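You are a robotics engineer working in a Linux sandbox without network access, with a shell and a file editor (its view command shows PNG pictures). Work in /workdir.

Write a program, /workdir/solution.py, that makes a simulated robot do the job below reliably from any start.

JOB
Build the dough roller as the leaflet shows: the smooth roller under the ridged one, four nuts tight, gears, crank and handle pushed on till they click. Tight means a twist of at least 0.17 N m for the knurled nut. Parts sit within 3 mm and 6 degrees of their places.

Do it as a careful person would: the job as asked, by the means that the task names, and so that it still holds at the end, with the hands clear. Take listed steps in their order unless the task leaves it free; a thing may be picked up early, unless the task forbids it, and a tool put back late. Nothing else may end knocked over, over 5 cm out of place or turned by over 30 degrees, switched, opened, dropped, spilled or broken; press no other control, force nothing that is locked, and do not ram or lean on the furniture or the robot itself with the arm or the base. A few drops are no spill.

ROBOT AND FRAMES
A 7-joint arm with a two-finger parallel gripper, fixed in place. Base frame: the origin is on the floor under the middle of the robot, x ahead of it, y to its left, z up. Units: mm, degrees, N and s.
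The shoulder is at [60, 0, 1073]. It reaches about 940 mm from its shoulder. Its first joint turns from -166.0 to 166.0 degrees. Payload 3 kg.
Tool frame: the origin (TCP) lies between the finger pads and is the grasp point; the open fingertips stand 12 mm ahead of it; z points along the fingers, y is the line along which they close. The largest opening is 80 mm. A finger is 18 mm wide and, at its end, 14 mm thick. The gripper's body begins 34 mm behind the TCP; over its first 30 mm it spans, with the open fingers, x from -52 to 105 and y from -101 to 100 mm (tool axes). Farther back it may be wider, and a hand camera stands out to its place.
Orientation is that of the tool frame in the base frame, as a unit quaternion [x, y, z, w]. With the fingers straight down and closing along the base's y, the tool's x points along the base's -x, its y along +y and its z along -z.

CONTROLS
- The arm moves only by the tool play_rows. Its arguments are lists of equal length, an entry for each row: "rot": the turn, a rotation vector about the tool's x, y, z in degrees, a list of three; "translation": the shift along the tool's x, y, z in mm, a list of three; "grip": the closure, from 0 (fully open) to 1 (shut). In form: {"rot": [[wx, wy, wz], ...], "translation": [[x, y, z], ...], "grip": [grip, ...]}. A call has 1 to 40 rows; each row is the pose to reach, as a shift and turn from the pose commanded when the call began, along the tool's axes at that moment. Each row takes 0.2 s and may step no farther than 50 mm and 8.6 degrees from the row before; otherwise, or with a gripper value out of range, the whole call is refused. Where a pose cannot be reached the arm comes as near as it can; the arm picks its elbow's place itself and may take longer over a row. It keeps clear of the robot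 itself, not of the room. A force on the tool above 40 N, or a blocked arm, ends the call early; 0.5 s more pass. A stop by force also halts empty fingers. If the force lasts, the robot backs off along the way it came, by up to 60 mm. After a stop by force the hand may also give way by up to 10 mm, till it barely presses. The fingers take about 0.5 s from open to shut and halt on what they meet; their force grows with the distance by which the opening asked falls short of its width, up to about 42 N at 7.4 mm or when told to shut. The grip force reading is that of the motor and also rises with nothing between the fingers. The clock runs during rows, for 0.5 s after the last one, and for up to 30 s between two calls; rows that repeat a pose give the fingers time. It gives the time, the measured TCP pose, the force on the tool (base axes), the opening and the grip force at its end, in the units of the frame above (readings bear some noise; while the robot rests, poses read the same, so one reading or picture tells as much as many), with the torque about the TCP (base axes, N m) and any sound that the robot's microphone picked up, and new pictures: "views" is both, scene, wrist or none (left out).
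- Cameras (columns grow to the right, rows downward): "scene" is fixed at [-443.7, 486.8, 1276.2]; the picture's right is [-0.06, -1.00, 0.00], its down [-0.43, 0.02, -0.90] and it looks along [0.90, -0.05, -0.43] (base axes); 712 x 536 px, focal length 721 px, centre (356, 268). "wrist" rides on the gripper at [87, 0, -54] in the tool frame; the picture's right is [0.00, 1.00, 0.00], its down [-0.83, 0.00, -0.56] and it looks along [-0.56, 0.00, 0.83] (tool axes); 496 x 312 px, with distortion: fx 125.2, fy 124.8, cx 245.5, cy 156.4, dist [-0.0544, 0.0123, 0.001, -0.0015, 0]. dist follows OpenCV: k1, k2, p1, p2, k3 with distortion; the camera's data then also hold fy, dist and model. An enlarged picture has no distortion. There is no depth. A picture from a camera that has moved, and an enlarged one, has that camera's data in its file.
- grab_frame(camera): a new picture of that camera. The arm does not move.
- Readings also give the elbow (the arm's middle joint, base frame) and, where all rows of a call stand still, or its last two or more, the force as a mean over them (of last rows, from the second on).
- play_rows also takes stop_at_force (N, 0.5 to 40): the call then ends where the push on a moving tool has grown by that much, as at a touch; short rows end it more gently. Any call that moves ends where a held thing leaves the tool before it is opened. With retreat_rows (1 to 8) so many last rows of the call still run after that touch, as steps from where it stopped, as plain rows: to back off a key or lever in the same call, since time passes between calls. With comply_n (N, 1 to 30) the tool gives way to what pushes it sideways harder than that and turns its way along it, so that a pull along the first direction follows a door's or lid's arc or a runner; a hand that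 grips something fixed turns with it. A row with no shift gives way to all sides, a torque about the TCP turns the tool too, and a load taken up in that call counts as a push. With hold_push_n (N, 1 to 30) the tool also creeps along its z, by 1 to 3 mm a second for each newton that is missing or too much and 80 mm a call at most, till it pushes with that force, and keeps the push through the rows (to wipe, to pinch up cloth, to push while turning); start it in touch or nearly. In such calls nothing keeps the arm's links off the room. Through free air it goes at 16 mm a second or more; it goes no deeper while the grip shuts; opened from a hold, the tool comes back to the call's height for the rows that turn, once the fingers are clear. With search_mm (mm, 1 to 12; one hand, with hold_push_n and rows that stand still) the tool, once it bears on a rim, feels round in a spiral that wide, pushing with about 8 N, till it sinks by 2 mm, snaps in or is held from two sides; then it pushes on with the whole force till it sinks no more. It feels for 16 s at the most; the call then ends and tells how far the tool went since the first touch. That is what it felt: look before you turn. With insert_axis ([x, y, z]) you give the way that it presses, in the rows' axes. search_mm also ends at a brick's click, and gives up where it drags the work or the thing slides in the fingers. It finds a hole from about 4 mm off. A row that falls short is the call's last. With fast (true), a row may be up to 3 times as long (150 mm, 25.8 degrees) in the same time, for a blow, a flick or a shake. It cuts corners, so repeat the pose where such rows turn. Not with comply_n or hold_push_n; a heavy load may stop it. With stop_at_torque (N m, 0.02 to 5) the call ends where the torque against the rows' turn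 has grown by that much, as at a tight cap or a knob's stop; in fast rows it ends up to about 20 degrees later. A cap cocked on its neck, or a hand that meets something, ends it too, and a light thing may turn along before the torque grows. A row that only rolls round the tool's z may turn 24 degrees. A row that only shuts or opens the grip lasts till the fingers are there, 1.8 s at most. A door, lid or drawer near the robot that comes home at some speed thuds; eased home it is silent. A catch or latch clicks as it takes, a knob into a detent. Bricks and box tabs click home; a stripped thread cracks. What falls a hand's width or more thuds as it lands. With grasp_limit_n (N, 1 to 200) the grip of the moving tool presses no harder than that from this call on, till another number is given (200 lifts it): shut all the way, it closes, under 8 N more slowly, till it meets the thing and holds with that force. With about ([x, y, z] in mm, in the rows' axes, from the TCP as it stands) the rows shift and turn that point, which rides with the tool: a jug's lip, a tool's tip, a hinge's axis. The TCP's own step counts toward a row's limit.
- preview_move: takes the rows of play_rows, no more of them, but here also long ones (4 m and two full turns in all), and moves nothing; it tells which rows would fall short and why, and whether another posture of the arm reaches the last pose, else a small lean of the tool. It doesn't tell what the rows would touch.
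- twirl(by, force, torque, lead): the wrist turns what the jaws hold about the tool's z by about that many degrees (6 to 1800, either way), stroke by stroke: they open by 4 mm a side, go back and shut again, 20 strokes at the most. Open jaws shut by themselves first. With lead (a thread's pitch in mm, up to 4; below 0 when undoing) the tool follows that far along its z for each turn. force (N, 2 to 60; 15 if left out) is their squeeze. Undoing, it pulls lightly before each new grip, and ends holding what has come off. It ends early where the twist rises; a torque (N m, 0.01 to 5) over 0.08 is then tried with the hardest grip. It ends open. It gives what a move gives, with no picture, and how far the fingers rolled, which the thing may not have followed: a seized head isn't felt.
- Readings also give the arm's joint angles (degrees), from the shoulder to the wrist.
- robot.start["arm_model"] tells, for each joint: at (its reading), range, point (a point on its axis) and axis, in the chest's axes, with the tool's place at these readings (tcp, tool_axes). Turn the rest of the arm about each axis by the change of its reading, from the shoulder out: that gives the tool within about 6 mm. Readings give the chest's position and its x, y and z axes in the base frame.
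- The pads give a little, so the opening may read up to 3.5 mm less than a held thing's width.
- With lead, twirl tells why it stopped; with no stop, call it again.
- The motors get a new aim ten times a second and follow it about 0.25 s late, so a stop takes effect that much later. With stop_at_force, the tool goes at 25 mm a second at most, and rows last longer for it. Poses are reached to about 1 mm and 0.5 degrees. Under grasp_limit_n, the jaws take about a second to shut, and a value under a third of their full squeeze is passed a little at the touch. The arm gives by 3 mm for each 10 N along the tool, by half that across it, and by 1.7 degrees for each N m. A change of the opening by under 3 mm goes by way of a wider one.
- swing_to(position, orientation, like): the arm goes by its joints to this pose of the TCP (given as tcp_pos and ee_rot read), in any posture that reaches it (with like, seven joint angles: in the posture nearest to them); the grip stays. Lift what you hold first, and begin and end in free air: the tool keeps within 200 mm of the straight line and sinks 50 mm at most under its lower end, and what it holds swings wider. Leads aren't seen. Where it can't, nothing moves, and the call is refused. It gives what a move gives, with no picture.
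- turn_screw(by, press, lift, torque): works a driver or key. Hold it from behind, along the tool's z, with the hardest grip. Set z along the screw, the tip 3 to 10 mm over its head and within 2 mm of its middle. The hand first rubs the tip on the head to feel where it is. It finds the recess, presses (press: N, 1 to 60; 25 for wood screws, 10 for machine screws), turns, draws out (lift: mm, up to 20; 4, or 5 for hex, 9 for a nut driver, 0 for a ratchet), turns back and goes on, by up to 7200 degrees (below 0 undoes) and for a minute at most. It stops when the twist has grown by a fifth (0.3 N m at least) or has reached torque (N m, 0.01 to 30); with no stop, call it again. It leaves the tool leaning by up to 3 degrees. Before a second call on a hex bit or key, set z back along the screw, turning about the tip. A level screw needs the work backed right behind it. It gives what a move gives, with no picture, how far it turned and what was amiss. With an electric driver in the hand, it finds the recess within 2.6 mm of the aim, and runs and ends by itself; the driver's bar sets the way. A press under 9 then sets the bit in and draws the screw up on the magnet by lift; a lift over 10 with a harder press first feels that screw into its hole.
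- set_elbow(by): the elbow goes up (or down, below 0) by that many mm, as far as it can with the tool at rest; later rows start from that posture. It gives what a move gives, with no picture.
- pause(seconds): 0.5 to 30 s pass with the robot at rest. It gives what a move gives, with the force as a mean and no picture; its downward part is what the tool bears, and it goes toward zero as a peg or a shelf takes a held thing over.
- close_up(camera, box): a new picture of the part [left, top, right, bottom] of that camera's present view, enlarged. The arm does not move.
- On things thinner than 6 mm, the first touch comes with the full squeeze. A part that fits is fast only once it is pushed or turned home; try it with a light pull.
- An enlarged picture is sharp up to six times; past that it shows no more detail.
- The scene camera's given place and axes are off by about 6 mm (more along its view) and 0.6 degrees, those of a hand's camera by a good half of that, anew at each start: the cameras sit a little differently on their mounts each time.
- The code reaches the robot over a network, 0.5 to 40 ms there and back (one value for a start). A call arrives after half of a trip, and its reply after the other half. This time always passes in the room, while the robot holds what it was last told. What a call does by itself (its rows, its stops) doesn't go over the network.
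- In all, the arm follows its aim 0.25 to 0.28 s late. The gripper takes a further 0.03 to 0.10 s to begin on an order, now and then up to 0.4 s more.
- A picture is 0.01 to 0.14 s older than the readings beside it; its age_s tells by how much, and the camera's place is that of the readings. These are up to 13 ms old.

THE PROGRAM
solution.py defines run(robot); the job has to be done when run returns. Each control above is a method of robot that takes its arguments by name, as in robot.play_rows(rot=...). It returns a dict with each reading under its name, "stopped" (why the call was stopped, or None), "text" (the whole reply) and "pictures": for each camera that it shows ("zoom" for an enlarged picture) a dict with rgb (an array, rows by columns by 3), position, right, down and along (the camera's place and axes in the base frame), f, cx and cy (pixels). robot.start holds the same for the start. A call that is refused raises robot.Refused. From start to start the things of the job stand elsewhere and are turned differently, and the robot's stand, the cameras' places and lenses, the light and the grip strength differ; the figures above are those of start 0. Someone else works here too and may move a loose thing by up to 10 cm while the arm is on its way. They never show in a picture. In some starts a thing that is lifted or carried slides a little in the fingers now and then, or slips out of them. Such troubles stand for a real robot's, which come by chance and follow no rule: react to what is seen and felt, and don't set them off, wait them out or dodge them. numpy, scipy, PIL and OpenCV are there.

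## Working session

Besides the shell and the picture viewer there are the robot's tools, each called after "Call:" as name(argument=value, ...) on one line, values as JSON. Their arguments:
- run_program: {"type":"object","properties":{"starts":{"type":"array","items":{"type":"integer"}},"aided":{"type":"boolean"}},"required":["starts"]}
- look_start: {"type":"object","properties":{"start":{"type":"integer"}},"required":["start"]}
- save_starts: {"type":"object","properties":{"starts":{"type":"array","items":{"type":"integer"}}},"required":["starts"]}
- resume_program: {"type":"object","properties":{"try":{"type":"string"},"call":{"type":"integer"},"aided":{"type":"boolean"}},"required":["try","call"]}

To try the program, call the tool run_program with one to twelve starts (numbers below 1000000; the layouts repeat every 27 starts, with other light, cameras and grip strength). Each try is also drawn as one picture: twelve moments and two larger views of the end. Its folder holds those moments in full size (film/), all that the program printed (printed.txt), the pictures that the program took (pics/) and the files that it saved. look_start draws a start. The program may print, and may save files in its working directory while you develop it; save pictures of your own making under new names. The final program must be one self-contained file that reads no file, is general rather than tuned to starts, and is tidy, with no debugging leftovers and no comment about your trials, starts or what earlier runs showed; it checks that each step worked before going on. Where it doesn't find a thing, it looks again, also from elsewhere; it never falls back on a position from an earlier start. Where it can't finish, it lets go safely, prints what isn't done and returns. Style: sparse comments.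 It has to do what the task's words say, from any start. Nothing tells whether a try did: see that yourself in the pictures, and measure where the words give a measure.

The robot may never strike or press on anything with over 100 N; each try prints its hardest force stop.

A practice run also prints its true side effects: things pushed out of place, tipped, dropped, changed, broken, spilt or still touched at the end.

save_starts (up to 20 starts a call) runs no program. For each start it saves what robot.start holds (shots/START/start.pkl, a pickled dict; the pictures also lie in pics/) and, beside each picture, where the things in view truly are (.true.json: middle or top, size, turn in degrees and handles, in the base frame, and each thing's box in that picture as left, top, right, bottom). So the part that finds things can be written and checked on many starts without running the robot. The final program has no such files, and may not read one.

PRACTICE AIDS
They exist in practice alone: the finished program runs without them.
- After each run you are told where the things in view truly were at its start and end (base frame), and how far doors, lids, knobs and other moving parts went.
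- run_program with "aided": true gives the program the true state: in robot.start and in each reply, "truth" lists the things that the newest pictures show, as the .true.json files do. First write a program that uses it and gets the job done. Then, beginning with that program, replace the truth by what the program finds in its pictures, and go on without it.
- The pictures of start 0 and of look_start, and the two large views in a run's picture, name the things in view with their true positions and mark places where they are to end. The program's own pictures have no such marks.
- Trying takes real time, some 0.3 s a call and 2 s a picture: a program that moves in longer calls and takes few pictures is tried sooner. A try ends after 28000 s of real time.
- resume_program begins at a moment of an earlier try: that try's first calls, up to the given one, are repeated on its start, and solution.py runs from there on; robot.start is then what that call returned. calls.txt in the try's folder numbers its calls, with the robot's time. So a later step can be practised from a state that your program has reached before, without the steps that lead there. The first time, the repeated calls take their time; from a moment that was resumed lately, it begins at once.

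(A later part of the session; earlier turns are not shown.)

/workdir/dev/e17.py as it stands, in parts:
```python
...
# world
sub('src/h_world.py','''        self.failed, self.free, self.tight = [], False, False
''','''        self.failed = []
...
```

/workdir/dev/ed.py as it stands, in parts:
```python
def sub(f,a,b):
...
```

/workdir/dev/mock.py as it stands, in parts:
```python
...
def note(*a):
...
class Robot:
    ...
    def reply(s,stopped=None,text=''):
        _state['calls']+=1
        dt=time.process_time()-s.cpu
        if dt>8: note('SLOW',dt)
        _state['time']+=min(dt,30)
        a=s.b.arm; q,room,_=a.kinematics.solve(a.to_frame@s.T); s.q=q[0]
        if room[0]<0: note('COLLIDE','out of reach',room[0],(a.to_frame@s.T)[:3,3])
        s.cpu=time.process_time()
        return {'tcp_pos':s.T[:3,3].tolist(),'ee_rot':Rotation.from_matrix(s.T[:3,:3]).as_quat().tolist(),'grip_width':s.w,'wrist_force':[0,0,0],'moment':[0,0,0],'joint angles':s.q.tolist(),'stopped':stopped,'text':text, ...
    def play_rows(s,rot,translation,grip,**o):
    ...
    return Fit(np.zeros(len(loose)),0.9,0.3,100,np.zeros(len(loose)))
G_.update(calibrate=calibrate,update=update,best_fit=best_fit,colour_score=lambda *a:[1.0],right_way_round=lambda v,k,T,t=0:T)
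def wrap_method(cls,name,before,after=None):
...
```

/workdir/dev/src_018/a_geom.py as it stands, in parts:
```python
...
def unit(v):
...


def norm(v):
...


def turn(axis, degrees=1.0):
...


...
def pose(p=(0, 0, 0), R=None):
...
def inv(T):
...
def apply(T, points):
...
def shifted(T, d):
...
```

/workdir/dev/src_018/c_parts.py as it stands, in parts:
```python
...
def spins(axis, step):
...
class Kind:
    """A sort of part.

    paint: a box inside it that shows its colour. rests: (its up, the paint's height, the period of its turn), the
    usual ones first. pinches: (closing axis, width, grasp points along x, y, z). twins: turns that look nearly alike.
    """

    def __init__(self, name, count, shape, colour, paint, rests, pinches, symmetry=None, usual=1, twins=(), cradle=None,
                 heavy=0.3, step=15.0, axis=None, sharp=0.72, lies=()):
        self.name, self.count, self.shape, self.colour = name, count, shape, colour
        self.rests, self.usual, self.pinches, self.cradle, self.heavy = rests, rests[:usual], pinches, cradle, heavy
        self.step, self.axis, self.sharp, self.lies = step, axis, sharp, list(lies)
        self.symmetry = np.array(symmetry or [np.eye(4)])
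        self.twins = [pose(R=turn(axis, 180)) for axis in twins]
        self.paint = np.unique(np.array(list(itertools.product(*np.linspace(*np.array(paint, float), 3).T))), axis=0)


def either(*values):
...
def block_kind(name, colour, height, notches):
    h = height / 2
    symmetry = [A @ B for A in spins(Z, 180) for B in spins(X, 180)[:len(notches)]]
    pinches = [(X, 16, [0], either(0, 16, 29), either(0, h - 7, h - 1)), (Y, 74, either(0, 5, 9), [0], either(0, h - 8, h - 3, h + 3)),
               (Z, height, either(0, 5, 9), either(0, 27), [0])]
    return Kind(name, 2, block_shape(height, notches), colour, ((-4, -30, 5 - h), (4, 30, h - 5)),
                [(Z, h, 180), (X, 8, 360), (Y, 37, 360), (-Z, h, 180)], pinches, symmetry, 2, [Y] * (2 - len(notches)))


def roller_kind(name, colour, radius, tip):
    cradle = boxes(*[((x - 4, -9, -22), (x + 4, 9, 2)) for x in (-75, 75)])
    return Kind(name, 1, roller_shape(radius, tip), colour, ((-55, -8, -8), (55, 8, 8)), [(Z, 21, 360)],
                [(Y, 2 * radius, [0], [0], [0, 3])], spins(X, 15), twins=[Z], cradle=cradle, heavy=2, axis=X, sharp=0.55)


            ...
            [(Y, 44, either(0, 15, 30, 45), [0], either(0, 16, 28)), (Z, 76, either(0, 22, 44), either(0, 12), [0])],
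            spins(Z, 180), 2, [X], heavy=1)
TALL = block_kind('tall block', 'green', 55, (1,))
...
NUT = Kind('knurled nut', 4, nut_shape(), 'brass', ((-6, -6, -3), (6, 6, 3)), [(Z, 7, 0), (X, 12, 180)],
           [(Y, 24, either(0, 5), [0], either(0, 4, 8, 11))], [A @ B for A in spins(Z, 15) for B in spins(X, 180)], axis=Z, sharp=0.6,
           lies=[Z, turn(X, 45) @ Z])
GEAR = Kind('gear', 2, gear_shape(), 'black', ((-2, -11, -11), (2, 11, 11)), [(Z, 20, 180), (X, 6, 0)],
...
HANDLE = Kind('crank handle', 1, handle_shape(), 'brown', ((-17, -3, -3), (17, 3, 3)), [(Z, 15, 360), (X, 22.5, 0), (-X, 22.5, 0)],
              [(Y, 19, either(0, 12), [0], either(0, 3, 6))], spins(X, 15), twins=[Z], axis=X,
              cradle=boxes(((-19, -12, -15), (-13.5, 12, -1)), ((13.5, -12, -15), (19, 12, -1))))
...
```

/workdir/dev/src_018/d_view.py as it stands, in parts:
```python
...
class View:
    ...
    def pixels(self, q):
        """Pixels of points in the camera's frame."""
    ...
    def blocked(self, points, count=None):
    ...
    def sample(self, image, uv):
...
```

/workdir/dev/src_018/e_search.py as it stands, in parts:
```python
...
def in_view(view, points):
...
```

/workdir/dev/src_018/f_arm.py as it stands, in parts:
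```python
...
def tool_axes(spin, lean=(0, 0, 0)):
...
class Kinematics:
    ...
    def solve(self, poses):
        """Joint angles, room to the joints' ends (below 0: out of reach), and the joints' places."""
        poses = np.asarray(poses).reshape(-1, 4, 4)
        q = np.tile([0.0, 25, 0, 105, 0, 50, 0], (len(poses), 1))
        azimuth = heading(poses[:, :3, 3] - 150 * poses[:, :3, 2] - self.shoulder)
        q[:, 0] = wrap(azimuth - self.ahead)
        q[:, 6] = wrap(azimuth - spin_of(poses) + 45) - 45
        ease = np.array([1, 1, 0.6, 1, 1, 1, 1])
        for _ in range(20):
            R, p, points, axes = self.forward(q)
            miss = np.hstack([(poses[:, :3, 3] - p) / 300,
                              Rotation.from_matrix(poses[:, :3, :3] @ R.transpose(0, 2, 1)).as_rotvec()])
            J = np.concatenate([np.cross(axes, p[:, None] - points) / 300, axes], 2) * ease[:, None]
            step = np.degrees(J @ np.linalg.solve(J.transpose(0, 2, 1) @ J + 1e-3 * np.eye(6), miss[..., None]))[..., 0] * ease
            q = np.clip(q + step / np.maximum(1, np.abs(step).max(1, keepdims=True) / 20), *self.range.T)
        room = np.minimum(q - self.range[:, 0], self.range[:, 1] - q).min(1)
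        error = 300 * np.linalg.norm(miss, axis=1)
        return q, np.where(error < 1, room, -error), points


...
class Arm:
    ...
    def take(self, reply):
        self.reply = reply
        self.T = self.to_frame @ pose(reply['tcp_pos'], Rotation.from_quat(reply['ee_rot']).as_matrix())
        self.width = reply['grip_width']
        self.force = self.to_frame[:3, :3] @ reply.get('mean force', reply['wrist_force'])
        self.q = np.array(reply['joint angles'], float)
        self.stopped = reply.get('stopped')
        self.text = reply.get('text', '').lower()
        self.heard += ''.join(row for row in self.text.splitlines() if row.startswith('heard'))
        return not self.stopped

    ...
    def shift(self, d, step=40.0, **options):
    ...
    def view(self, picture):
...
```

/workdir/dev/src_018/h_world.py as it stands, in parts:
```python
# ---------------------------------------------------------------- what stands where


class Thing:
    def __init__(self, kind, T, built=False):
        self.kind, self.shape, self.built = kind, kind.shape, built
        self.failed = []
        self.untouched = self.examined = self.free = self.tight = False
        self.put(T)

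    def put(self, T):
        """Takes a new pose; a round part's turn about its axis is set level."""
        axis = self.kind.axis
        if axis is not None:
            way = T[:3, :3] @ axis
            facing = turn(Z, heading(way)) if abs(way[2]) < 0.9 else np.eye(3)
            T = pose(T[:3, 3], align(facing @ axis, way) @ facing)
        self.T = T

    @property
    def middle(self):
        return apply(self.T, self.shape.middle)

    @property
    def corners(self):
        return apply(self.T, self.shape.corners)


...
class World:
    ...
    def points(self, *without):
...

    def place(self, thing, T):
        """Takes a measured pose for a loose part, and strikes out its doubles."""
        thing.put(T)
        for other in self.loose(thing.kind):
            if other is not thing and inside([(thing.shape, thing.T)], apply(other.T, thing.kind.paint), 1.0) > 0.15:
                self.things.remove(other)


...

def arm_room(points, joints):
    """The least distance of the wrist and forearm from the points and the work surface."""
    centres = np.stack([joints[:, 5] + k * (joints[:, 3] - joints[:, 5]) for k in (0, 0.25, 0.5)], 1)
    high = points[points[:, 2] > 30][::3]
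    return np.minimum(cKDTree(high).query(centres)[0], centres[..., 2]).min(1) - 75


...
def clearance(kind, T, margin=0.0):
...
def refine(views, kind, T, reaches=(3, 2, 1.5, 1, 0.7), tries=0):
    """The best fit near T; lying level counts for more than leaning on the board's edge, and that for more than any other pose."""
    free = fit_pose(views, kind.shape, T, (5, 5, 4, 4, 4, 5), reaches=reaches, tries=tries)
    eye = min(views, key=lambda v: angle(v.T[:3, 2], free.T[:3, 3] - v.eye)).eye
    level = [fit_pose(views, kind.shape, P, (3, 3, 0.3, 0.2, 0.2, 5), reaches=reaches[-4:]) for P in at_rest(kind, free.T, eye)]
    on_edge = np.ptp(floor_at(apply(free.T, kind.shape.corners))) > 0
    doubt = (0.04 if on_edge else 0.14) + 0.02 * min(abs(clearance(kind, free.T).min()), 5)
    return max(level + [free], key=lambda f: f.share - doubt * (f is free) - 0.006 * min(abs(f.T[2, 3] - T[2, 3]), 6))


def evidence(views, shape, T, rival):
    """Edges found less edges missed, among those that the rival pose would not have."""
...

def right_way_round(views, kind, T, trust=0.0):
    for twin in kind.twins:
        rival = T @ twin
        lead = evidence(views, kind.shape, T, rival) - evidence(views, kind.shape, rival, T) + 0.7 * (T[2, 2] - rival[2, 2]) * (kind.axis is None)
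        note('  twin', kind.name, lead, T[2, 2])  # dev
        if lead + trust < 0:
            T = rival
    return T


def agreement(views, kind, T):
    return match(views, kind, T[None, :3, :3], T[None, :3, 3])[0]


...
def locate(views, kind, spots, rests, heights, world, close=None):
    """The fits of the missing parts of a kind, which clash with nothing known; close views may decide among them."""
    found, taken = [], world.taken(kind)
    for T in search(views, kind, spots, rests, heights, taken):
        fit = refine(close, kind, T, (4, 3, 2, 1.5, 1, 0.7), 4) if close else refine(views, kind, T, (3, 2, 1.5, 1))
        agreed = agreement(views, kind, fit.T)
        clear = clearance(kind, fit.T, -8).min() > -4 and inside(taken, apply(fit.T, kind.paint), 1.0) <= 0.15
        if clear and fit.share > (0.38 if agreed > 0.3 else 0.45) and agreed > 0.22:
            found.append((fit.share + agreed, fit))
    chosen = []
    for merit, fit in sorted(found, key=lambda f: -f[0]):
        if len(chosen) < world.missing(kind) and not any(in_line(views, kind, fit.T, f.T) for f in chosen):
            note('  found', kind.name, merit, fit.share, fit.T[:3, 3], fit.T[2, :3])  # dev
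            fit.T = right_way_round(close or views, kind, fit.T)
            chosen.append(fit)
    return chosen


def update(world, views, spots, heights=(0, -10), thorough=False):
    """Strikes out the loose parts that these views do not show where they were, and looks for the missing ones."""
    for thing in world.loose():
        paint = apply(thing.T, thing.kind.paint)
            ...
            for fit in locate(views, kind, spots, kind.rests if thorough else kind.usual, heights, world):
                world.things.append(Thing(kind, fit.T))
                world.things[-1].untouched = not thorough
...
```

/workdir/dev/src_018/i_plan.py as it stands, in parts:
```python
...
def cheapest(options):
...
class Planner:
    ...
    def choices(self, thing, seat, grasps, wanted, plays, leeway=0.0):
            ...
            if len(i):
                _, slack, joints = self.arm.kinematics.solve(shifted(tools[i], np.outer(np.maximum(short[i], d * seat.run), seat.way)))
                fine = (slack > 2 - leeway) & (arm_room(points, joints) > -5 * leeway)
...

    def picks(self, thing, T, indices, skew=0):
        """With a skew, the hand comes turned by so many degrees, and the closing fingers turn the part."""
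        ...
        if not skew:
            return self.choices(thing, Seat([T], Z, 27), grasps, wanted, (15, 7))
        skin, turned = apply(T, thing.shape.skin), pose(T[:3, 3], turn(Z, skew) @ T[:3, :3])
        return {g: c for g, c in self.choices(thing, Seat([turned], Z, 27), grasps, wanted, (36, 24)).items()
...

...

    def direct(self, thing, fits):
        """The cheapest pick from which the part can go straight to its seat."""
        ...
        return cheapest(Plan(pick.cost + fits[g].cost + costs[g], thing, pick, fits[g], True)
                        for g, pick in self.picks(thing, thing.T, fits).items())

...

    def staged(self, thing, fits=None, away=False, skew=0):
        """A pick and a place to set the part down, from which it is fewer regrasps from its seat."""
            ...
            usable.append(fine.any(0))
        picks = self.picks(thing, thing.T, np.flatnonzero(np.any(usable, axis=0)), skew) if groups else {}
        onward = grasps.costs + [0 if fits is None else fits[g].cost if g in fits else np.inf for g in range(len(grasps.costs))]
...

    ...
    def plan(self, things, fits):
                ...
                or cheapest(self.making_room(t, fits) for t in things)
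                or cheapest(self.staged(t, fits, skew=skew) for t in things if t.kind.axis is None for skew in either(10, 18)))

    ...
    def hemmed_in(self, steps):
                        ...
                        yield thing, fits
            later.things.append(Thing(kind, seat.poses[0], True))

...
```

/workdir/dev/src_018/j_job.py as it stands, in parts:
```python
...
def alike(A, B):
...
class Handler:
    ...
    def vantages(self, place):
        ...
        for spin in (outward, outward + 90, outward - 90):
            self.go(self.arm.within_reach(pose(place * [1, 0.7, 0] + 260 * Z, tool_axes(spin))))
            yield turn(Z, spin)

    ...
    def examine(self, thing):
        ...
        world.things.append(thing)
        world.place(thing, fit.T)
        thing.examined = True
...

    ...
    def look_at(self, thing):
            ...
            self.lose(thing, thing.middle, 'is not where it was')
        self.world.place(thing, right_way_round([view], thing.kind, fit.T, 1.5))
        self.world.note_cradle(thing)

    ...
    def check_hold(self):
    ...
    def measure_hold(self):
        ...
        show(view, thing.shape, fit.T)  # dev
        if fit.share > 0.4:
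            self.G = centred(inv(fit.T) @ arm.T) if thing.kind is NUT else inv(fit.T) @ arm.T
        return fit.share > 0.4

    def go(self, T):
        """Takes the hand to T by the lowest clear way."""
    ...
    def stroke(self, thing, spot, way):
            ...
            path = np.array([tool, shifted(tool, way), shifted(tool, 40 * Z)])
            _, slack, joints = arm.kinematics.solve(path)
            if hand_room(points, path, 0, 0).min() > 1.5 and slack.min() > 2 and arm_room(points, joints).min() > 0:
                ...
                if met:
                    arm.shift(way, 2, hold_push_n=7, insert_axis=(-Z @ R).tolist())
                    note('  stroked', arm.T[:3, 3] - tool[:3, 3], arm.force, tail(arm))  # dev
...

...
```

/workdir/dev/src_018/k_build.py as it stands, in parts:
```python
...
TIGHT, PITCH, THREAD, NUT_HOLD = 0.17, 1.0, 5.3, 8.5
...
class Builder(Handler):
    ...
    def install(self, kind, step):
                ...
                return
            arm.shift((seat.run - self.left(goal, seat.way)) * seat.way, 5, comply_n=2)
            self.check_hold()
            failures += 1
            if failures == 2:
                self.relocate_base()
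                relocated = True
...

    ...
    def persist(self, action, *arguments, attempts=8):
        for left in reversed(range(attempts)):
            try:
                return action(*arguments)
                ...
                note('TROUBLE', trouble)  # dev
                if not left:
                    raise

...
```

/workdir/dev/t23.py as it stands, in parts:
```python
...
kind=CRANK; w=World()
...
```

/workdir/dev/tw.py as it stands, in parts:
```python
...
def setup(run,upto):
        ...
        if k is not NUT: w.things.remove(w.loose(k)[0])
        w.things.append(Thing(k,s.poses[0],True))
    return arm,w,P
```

```bash
cd /workdir/dev; cat ed.py; cat > e19.py <<'E'
from ed import *
# forearm hub
sub('f_arm','''(below 0: out of reach), and the joints' places."""''','''(below 0: out of reach), and the centres of balls that cover the forearm."""''')
sub('f_arm','''        return q, np.where(error < 1, room, -error), points
''','''        spine = np.stack([points[:, 5] + k * (points[:, 3] - points[:, 5]) for k in (0, 0.25, 0.5)], 1)
        return q, np.where(error < 1, room, -error), np.hstack([spine, spine + 62 * axes[:, 5:6]])
''')
sub('h_world','''def arm_room(points, joints):''','''def arm_room(points, forearm):''')
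sub('h_world','''    centres = np.stack([joints[:, 5] + k * (joints[:, 3] - joints[:, 5]) for k in (0, 0.25, 0.5)], 1)
''','')
sub('h_world','query(centres)[0], centres[..., 2])','query(forearm)[0], forearm[..., 2])')
sub('i_plan','_, slack, joints = self','_, slack, forearm = self')
sub('i_plan','arm_room(points, joints)','arm_room(points, forearm)')
sub('j_job','_, slack, joints = arm','_, slack, forearm = arm')
sub('j_job','arm_room(points, joints)','arm_room(points, forearm)')
# twins
sub('c_parts','twins: turns that look nearly alike.','twin: the axis of a half turn after which it\n    looks nearly the same but does not fit. lies: the ways up in which it may be let go.')
sub('c_parts','twins=(), cradle','twin=(0, 0, 0), cradle')
sub('c_parts','self.twins = [pose(R=turn(axis, 180)) for axis in twins]','self.twin = pose(R=turn(twin, 180))')
sub('c_parts','[Y] * (2 - len(notches))','Y * (2 - len(notches))')
sub('c_parts','spins(X, 15), twins=[Z], cradle','spins(X, 15), twin=Z, cradle')
sub('c_parts','spins(Z, 180), 2, [X], heavy','spins(Z, 180), 2, X, heavy')
sub('c_parts','[(Y, 19, either(0, 12), [0], either(0, 3, 6))], spins(X, 15), twins=[Z]','[(Y, 19, either(0, 3, 6, 12), [0], either(0, 3, 6))], spins(X, 15), twin=Z')
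sub('c_parts','''[A @ B for A in spins(Z, 15) for B in spins(X, 180)], axis=Z, sharp=0.6,
           lies=[Z, turn(X, 45) @ Z])''','''spins(Z, 15), twin=X, axis=Z, sharp=0.6,
           lies=[turn(X, a) @ Z for a in (0, 30, 105, 180)])''')
sub('h_world','''    def __init__(self, kind, T, built=False):
        self.kind, self.shape, self.built = kind, kind.shape, built
''','''    """A part at the pose T; surety tells how much speaks against its twin."""

    def __init__(self, kind, T, surety=0.0, built=False):
        self.kind, self.shape, self.surety, self.built = kind, kind.shape, surety, built
''')
sub('i_plan','Thing(kind, seat.poses[0], True)','Thing(kind, seat.poses[0], built=True)')
sub('h_world','''class Thing:''','''SURE = 3.5


class Thing:''')
sub('h_world','''what stands where


SURE''','''what stands where

SURE''')
sub('h_world','''    def place(self, thing, T):
        """Takes a measured pose for a loose part, and strikes out its doubles."""
        thing.put(T)
''','''    def place(self, thing, T, surety):
        """Takes a measured pose for a loose part, and strikes out its doubles."""
        thing.put(shifted(T, max(0.0, -clearance(thing.kind, T, -4).min() - 0.5) * Z))
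        thing.surety = surety
''')
s=open('src/h_world.py').read()
i,j=s.index('def right_way_round'),s.index('def agreement')
s=s[:i]+'''def bore_evidence(view, T):
    """Above 0 if the handle's end that the view shows is dark in the middle only where T has the bore."""
    eye = apply(inv(T), view.eye)
    end = np.sign(eye[0])
    rings = apply(T, [[[turn(X, a) @ (end * x, r, 0) for a in range(0, 360, 30)] for r in (1.5, 6)] for x in range(19, 27)])
    if end * unit(eye - 22.5 * end * X)[0] < 0.3 or in_view(view, rings)[1].mean() < 0.7 or view.blocked(rings[:, 0, 0]).all():
        return 0.0
    shades = np.sort(view.sample(view.smooth, view.pixels(apply(view.to_camera, rings))).sum(-1))
    ratio = (shades[:, 0, 7] / (shades[:, 1, 3] + 1)).min()
    return end * np.clip(40 * (ratio - 0.85), -5, 5) * min(1.0, view.focal[0] / norm(eye) / 4) ** 2


def right_way_round(views, kind, T, trust):
    """T or its twin, and the surety of that; trust is what spoke for T before."""
    rival = T @ kind.twin
    if kind is HANDLE:
        lead = trust + sum(bore_evidence(view, T) for view in views)
    else:
        lead = trust + evidence(views, kind.shape, T, rival) - evidence(views, kind.shape, rival, T)
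    note('  twin', kind.name, lead - trust, trust, T[2, 2])  # dev
    return T if lead >= 0 else rival, min(abs(lead), SURE)


'''+s[j:]
open('src/h_world.py','w').write(s)
sub('h_world','fit.T = right_way_round(close or views, kind, fit.T)','fit.T, fit.surety = right_way_round(close or views, kind, fit.T, 0.7 * (fit.T - fit.T @ kind.twin)[2, 2])')
sub('h_world','Thing(kind, fit.T))','Thing(kind, fit.T, fit.surety))')
sub('h_world','0.006 * min(abs(f.T[2, 3] - T[2, 3]), 6)','0.015 * min(abs(f.T[2, 3] - T[2, 3]), 4)')
sub('j_job','world.place(thing, fit.T)','world.place(thing, fit.T, fit.surety)')
sub('j_job','self.world.place(thing, right_way_round([view], thing.kind, fit.T, 1.5))','self.world.place(thing, *right_way_round([view], thing.kind, fit.T, thing.surety))')
sub('j_job','''        if fit.share > 0.4:
            self.G = centred''','''        if fit.share > 0.4 and thing.kind is HANDLE:
            fit.T, thing.surety = right_way_round([view], HANDLE, fit.T, thing.surety)
        if fit.share > 0.4:
            self.G = centred''')
# vantages
sub('j_job','''pose(place * [1, 0.7, 0] + 260 * Z, tool_axes(spin))''','''pose(place * [1, 0.7, 0] + turn(Z, spin) @ [-50, 0, 260], tool_axes(spin))''')
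# stroke
sub('j_job','hold_push_n=7, insert_axis','stop_at_force=18, hold_push_n=7, insert_axis')
# leeway
sub('i_plan','def picks(self, thing, T, indices, skew=0):','def picks(self, thing, T, indices, leeway=0.0, skew=0):')
sub('i_plan','''grasps, wanted, (15, 7))
        skin''','''grasps, wanted, (15, 7), leeway)
        skin''')
sub('i_plan','def direct(self, thing, fits):','def direct(self, thing, fits, leeway=0.0):')
sub('i_plan','self.picks(thing, thing.T, fits).items()','self.picks(thing, thing.T, fits, leeway).items()')
sub('i_plan','away=False, skew=0):','away=False, leeway=0.0, skew=0):')
sub('i_plan','axis=0)), skew) if','axis=0)), leeway, skew) if')
sub('i_plan','''                or cheapest(self.staged(t, fits, skew=skew)''','''                or cheapest(self.direct(t, fits, 2.0) or self.staged(t, fits, leeway=2.0) for t in things)
                or cheapest(self.staged(t, fits, skew=skew)''')
# nut turned over
sub('k_build','''            arm.shift((seat.run - self.left(goal, seat.way)) * seat.way, 5, comply_n=2)
            self.check_hold()
            failures += 1
            if failures == 2:
''','''            slid = kind is NUT and self.left(goal, Z) < THREAD - 2
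            arm.shift((seat.run - self.left(goal, seat.way)) * seat.way, 5, comply_n=2)
            self.check_hold()
            failures += 1
            if slid and failures > 1:
                # A nut that slides past the thread is taken to be upside down.
                self.G, thing.surety = kind.twin @ self.G, SURE
                break
            if failures == 2:
''')
sub('k_build','''        for left in reversed(range(attempts)):
''','''        began = self.arm.time
        for left in reversed(range(attempts)):
''')
sub('k_build','if not left:','if not left or self.arm.time > began + PATIENCE:')
sub('k_build','AXLES = ','PATIENCE = 1000.0\nAXLES = ')
sub('f_arm','''        self.reply = reply
''','''        self.reply, self.time = reply, reply['time_s']
''')
E
python e19.py; grep -n "twins" src/*; sed -n 1,60p src/d_view.py | grep -n "smooth\|def blocked" ; sed -i 's/Thing(k,s.poses\[0\],True)/Thing(k,s.poses[0],built=True)/' tw.py; sed -i "s/right_way_round=lambda v,k,T,t=0:T/right_way_round=lambda v,k,T,t=0:(T,t)/; s/return {'tcp_pos':s.T/return {'time_s':_state['time'],'tcp_pos':s.T/" mock.py
```

```text
def sub(f,a,b):
    f='/workdir/dev/'+f; s=open(f).read(); assert s.count(a)==1,(f,a,s.count(a)); open(f,'w').write(s.replace(a,b))
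def cut(f,a,b,new):
    f='/workdir/dev/'+f; s=open(f).read(); i=s.index(a); j=s.index(b,i) if b else len(s); open(f,'w').write(s[:i]+new+s[j:])
src/c_parts.py:100:    usual ones first. pinches: (closing axis, width, grasp points along x, y, z). twins: turns that look nearly alike.
src/c_parts.py:103:    def __init__(self, name, count, shape, colour, paint, rests, pinches, symmetry=None, usual=1, twins=(), cradle=None,
src/c_parts.py:109:        self.twins = [pose(R=turn(axis, 180)) for axis in twins]
src/c_parts.py:129:                [(Y, 2 * radius, [0], [0], [0, 3])], spins(X, 15), twins=[Z], cradle=cradle, heavy=2, axis=X, sharp=0.55)
src/c_parts.py:158:              [(Y, 19, either(0, 12), [0], either(0, 3, 6))], spins(X, 15), twins=[Z], axis=X,
src/h_world.py:200:    for twin in kind.twins:
17:        self._smooth = None
25:    def smooth(self):
27:        if self._smooth is None:
29:            self._smooth = cv2.GaussianBlur(cv2.transform(np.sqrt(self.rgb.astype(np.float32) + 8) * 16, mix), (0, 0), 0.8)
30:        return self._smooth
57:    def blocked(self, points, count=None):Traceback (most recent call last):
  File "/workdir/dev/e19.py", line 3, in <module>
    sub('f_arm','''(below 0: out of reach), and the joints' places."""''','''(below 0: out of reach), and the centres of balls that cover the forearm."""''')
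    ~~~^^^^^^^^^^^^^^^^^^^^^^^^^^^^^^^^^^^^^^^^^^^^^^^^^^^^^^^^^^^^^^^^^^^^^^^^^^^^^^^^^^^^^^^^^^^^^^^^^^^^^^^^^^^^^^^^^^^^^^^^^^^^^^^^^^^^^^^^^^^^^^^^^^^^^^
  File "/workdir/dev/ed.py", line 2, in sub
    f='/workdir/dev/'+f; s=open(f).read(); assert s.count(a)==1,(f,a,s.count(a)); open(f,'w').write(s.replace(a,b))
                           ~~~~^^^
FileNotFoundError: [Errno 2] No such file or directory: '/workdir/dev/f_arm'
```

```bash
cd /workdir/dev; cat ed.py; cat e19.py; wc -l src/*
```

```text
def sub(f,a,b):
    f='/workdir/dev/'+f; s=open(f).read(); assert s.count(a)==1,(f,a,s.count(a)); open(f,'w').write(s.replace(a,b))
def cut(f,a,b,new):
    f='/workdir/dev/'+f; s=open(f).read(); i=s.index(a); j=s.index(b,i) if b else len(s); open(f,'w').write(s[:i]+new+s[j:])
from ed import *
# forearm hub
sub('f_arm','''(below 0: out of reach), and the joints' places."""''','''(below 0: out of reach), and the centres of balls that cover the forearm."""''')
sub('f_arm','''        return q, np.where(error < 1, room, -error), points
''','''        spine = np.stack([points[:, 5] + k * (points[:, 3] - points[:, 5]) for k in (0, 0.25, 0.5)], 1)
        return q, np.where(error < 1, room, -error), np.hstack([spine, spine + 62 * axes[:, 5:6]])
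''')
sub('h_world','''def arm_room(points, joints):''','''def arm_room(points, forearm):''')
sub('h_world','''    centres = np.stack([joints[:, 5] + k * (joints[:, 3] - joints[:, 5]) for k in (0, 0.25, 0.5)], 1)
''','')
sub('h_world','query(centres)[0], centres[..., 2])','query(forearm)[0], forearm[..., 2])')
sub('i_plan','_, slack, joints = self','_, slack, forearm = self')
sub('i_plan','arm_room(points, joints)','arm_room(points, forearm)')
sub('j_job','_, slack, joints = arm','_, slack, forearm = arm')
sub('j_job','arm_room(points, joints)','arm_room(points, forearm)')
# twins
sub('c_parts','twins: turns that look nearly alike.','twin: the axis of a half turn after which it\n    looks nearly the same but does not fit. lies: the ways up in which it may be let go.')
sub('c_parts','twins=(), cradle','twin=(0, 0, 0), cradle')
sub('c_parts','self.twins = [pose(R=turn(axis, 180)) for axis in twins]','self.twin = pose(R=turn(twin, 180))')
sub('c_parts','[Y] * (2 - len(notches))','Y * (2 - len(notches))')
sub('c_parts','spins(X, 15), twins=[Z], cradle','spins(X, 15), twin=Z, cradle')
sub('c_parts','spins(Z, 180), 2, [X], heavy','spins(Z, 180), 2, X, heavy')
sub('c_parts','[(Y, 19, either(0, 12), [0], either(0, 3, 6))], spins(X, 15), twins=[Z]','[(Y, 19, either(0, 3, 6, 12), [0], either(0, 3, 6))], spins(X, 15), twin=Z')
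sub('c_parts','''[A @ B for A in spins(Z, 15) for B in spins(X, 180)], axis=Z, sharp=0.6,
           lies=[Z, turn(X, 45) @ Z])''','''spins(Z, 15), twin=X, axis=Z, sharp=0.6,
           lies=[turn(X, a) @ Z for a in (0, 30, 105, 180)])''')
sub('h_world','''    def __init__(self, kind, T, built=False):
        self.kind, self.shape, self.built = kind, kind.shape, built
''','''    """A part at the pose T; surety tells how much speaks against its twin."""

    def __init__(self, kind, T, surety=0.0, built=False):
        self.kind, self.shape, self.surety, self.built = kind, kind.shape, surety, built
''')
sub('i_plan','Thing(kind, seat.poses[0], True)','Thing(kind, seat.poses[0], built=True)')
sub('h_world','''class Thing:''','''SURE = 3.5


class Thing:''')
sub('h_world','''what stands where


SURE''','''what stands where

SURE''')
sub('h_world','''    def place(self, thing, T):
        """Takes a measured pose for a loose part, and strikes out its doubles."""
        thing.put(T)
''','''    def place(self, thing, T, surety):
        """Takes a measured pose for a loose part, and strikes out its doubles."""
        thing.put(shifted(T, max(0.0, -clearance(thing.kind, T, -4).min() - 0.5) * Z))
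        thing.surety = surety
''')
s=open('src/h_world.py').read()
i,j=s.index('def right_way_round'),s.index('def agreement')
s=s[:i]+'''def bore_evidence(view, T):
    """Above 0 if the handle's end that the view shows is dark in the middle only where T has the bore."""
    eye = apply(inv(T), view.eye)
    end = np.sign(eye[0])
    rings = apply(T, [[[turn(X, a) @ (end * x, r, 0) for a in range(0, 360, 30)] for r in (1.5, 6)] for x in range(19, 27)])
    if end * unit(eye - 22.5 * end * X)[0] < 0.3 or in_view(view, rings)[1].mean() < 0.7 or view.blocked(rings[:, 0, 0]).all():
        return 0.0
    shades = np.sort(view.sample(view.smooth, view.pixels(apply(view.to_camera, rings))).sum(-1))
    ratio = (shades[:, 0, 7] / (shades[:, 1, 3] + 1)).min()
    return end * np.clip(40 * (ratio - 0.85), -5, 5) * min(1.0, view.focal[0] / norm(eye) / 4) ** 2


def right_way_round(views, kind, T, trust):
    """T or its twin, and the surety of that; trust is what spoke for T before."""
    rival = T @ kind.twin
    if kind is HANDLE:
        lead = trust + sum(bore_evidence(view, T) for view in views)
    else:
        lead = trust + evidence(views, kind.shape, T, rival) - evidence(views, kind.shape, rival, T)
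    note('  twin', kind.name, lead - trust, trust, T[2, 2])  # dev
    return T if lead >= 0 else rival, min(abs(lead), SURE)


'''+s[j:]
open('src/h_world.py','w').write(s)
sub('h_world','fit.T = right_way_round(close or views, kind, fit.T)','fit.T, fit.surety = right_way_round(close or views, kind, fit.T, 0.7 * (fit.T - fit.T @ kind.twin)[2, 2])')
sub('h_world','Thing(kind, fit.T))','Thing(kind, fit.T, fit.surety))')
sub('h_world','0.006 * min(abs(f.T[2, 3] - T[2, 3]), 6)','0.015 * min(abs(f.T[2, 3] - T[2, 3]), 4)')
sub('j_job','world.place(thing, fit.T)','world.place(thing, fit.T, fit.surety)')
sub('j_job','self.world.place(thing, right_way_round([view], thing.kind, fit.T, 1.5))','self.world.place(thing, *right_way_round([view], thing.kind, fit.T, thing.surety))')
sub('j_job','''        if fit.share > 0.4:
            self.G = centred''','''        if fit.share > 0.4 and thing.kind is HANDLE:
            fit.T, thing.surety = right_way_round([view], HANDLE, fit.T, thing.surety)
        if fit.share > 0.4:
            self.G = centred''')
# vantages
sub('j_job','''pose(place * [1, 0.7, 0] + 260 * Z, tool_axes(spin))''','''pose(place * [1, 0.7, 0] + turn(Z, spin) @ [-50, 0, 260], tool_axes(spin))''')
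# stroke
sub('j_job','hold_push_n=7, insert_axis','stop_at_force=18, hold_push_n=7, insert_axis')
# leeway
sub('i_plan','def picks(self, thing, T, indices, skew=0):','def picks(self, thing, T, indices, leeway=0.0, skew=0):')
sub('i_plan','''grasps, wanted, (15, 7))
        skin''','''grasps, wanted, (15, 7), leeway)
        skin''')
sub('i_plan','def direct(self, thing, fits):','def direct(self, thing, fits, leeway=0.0):')
sub('i_plan','self.picks(thing, thing.T, fits).items()','self.picks(thing, thing.T, fits, leeway).items()')
sub('i_plan','away=False, skew=0):','away=False, leeway=0.0, skew=0):')
sub('i_plan','axis=0)), skew) if','axis=0)), leeway, skew) if')
sub('i_plan','''                or cheapest(self.staged(t, fits, skew=skew)''','''                or cheapest(self.direct(t, fits, 2.0) or self.staged(t, fits, leeway=2.0) for t in things)
                or cheapest(self.staged(t, fits, skew=skew)''')
# nut turned over
sub('k_build','''            arm.shift((seat.run - self.left(goal, seat.way)) * seat.way, 5, comply_n=2)
            self.check_hold()
            failures += 1
            if failures == 2:
''','''            slid = kind is NUT and self.left(goal, Z) < THREAD - 2
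            arm.shift((seat.run - self.left(goal, seat.way)) * seat.way, 5, comply_n=2)
            self.check_hold()
            failures += 1
            if slid and failures > 1:
                # A nut that slides past the thread is taken to be upside down.
                self.G, thing.surety = kind.twin @ self.G, SURE
                break
            if failures == 2:
''')
sub('k_build','''        for left in reversed(range(attempts)):
''','''        began = self.arm.time
        for left in reversed(range(attempts)):
''')
sub('k_build','if not left:','if not left or self.arm.time > began + PATIENCE:')
sub('k_build','AXLES = ','PATIENCE = 1000.0\nAXLES = ')
sub('f_arm','''        self.reply = reply
''','''        self.reply, self.time = reply, reply['time_s']
''')
    88 src/a_geom.py
   141 src/b_shape.py
   166 src/c_parts.py
   164 src/d_view.py
   233 src/e_search.py
   237 src/f_arm.py
   109 src/g_survey.py
   253 src/h_world.py
   287 src/i_plan.py
   322 src/j_job.py
   358 src/k_build.py
  2358 total
```

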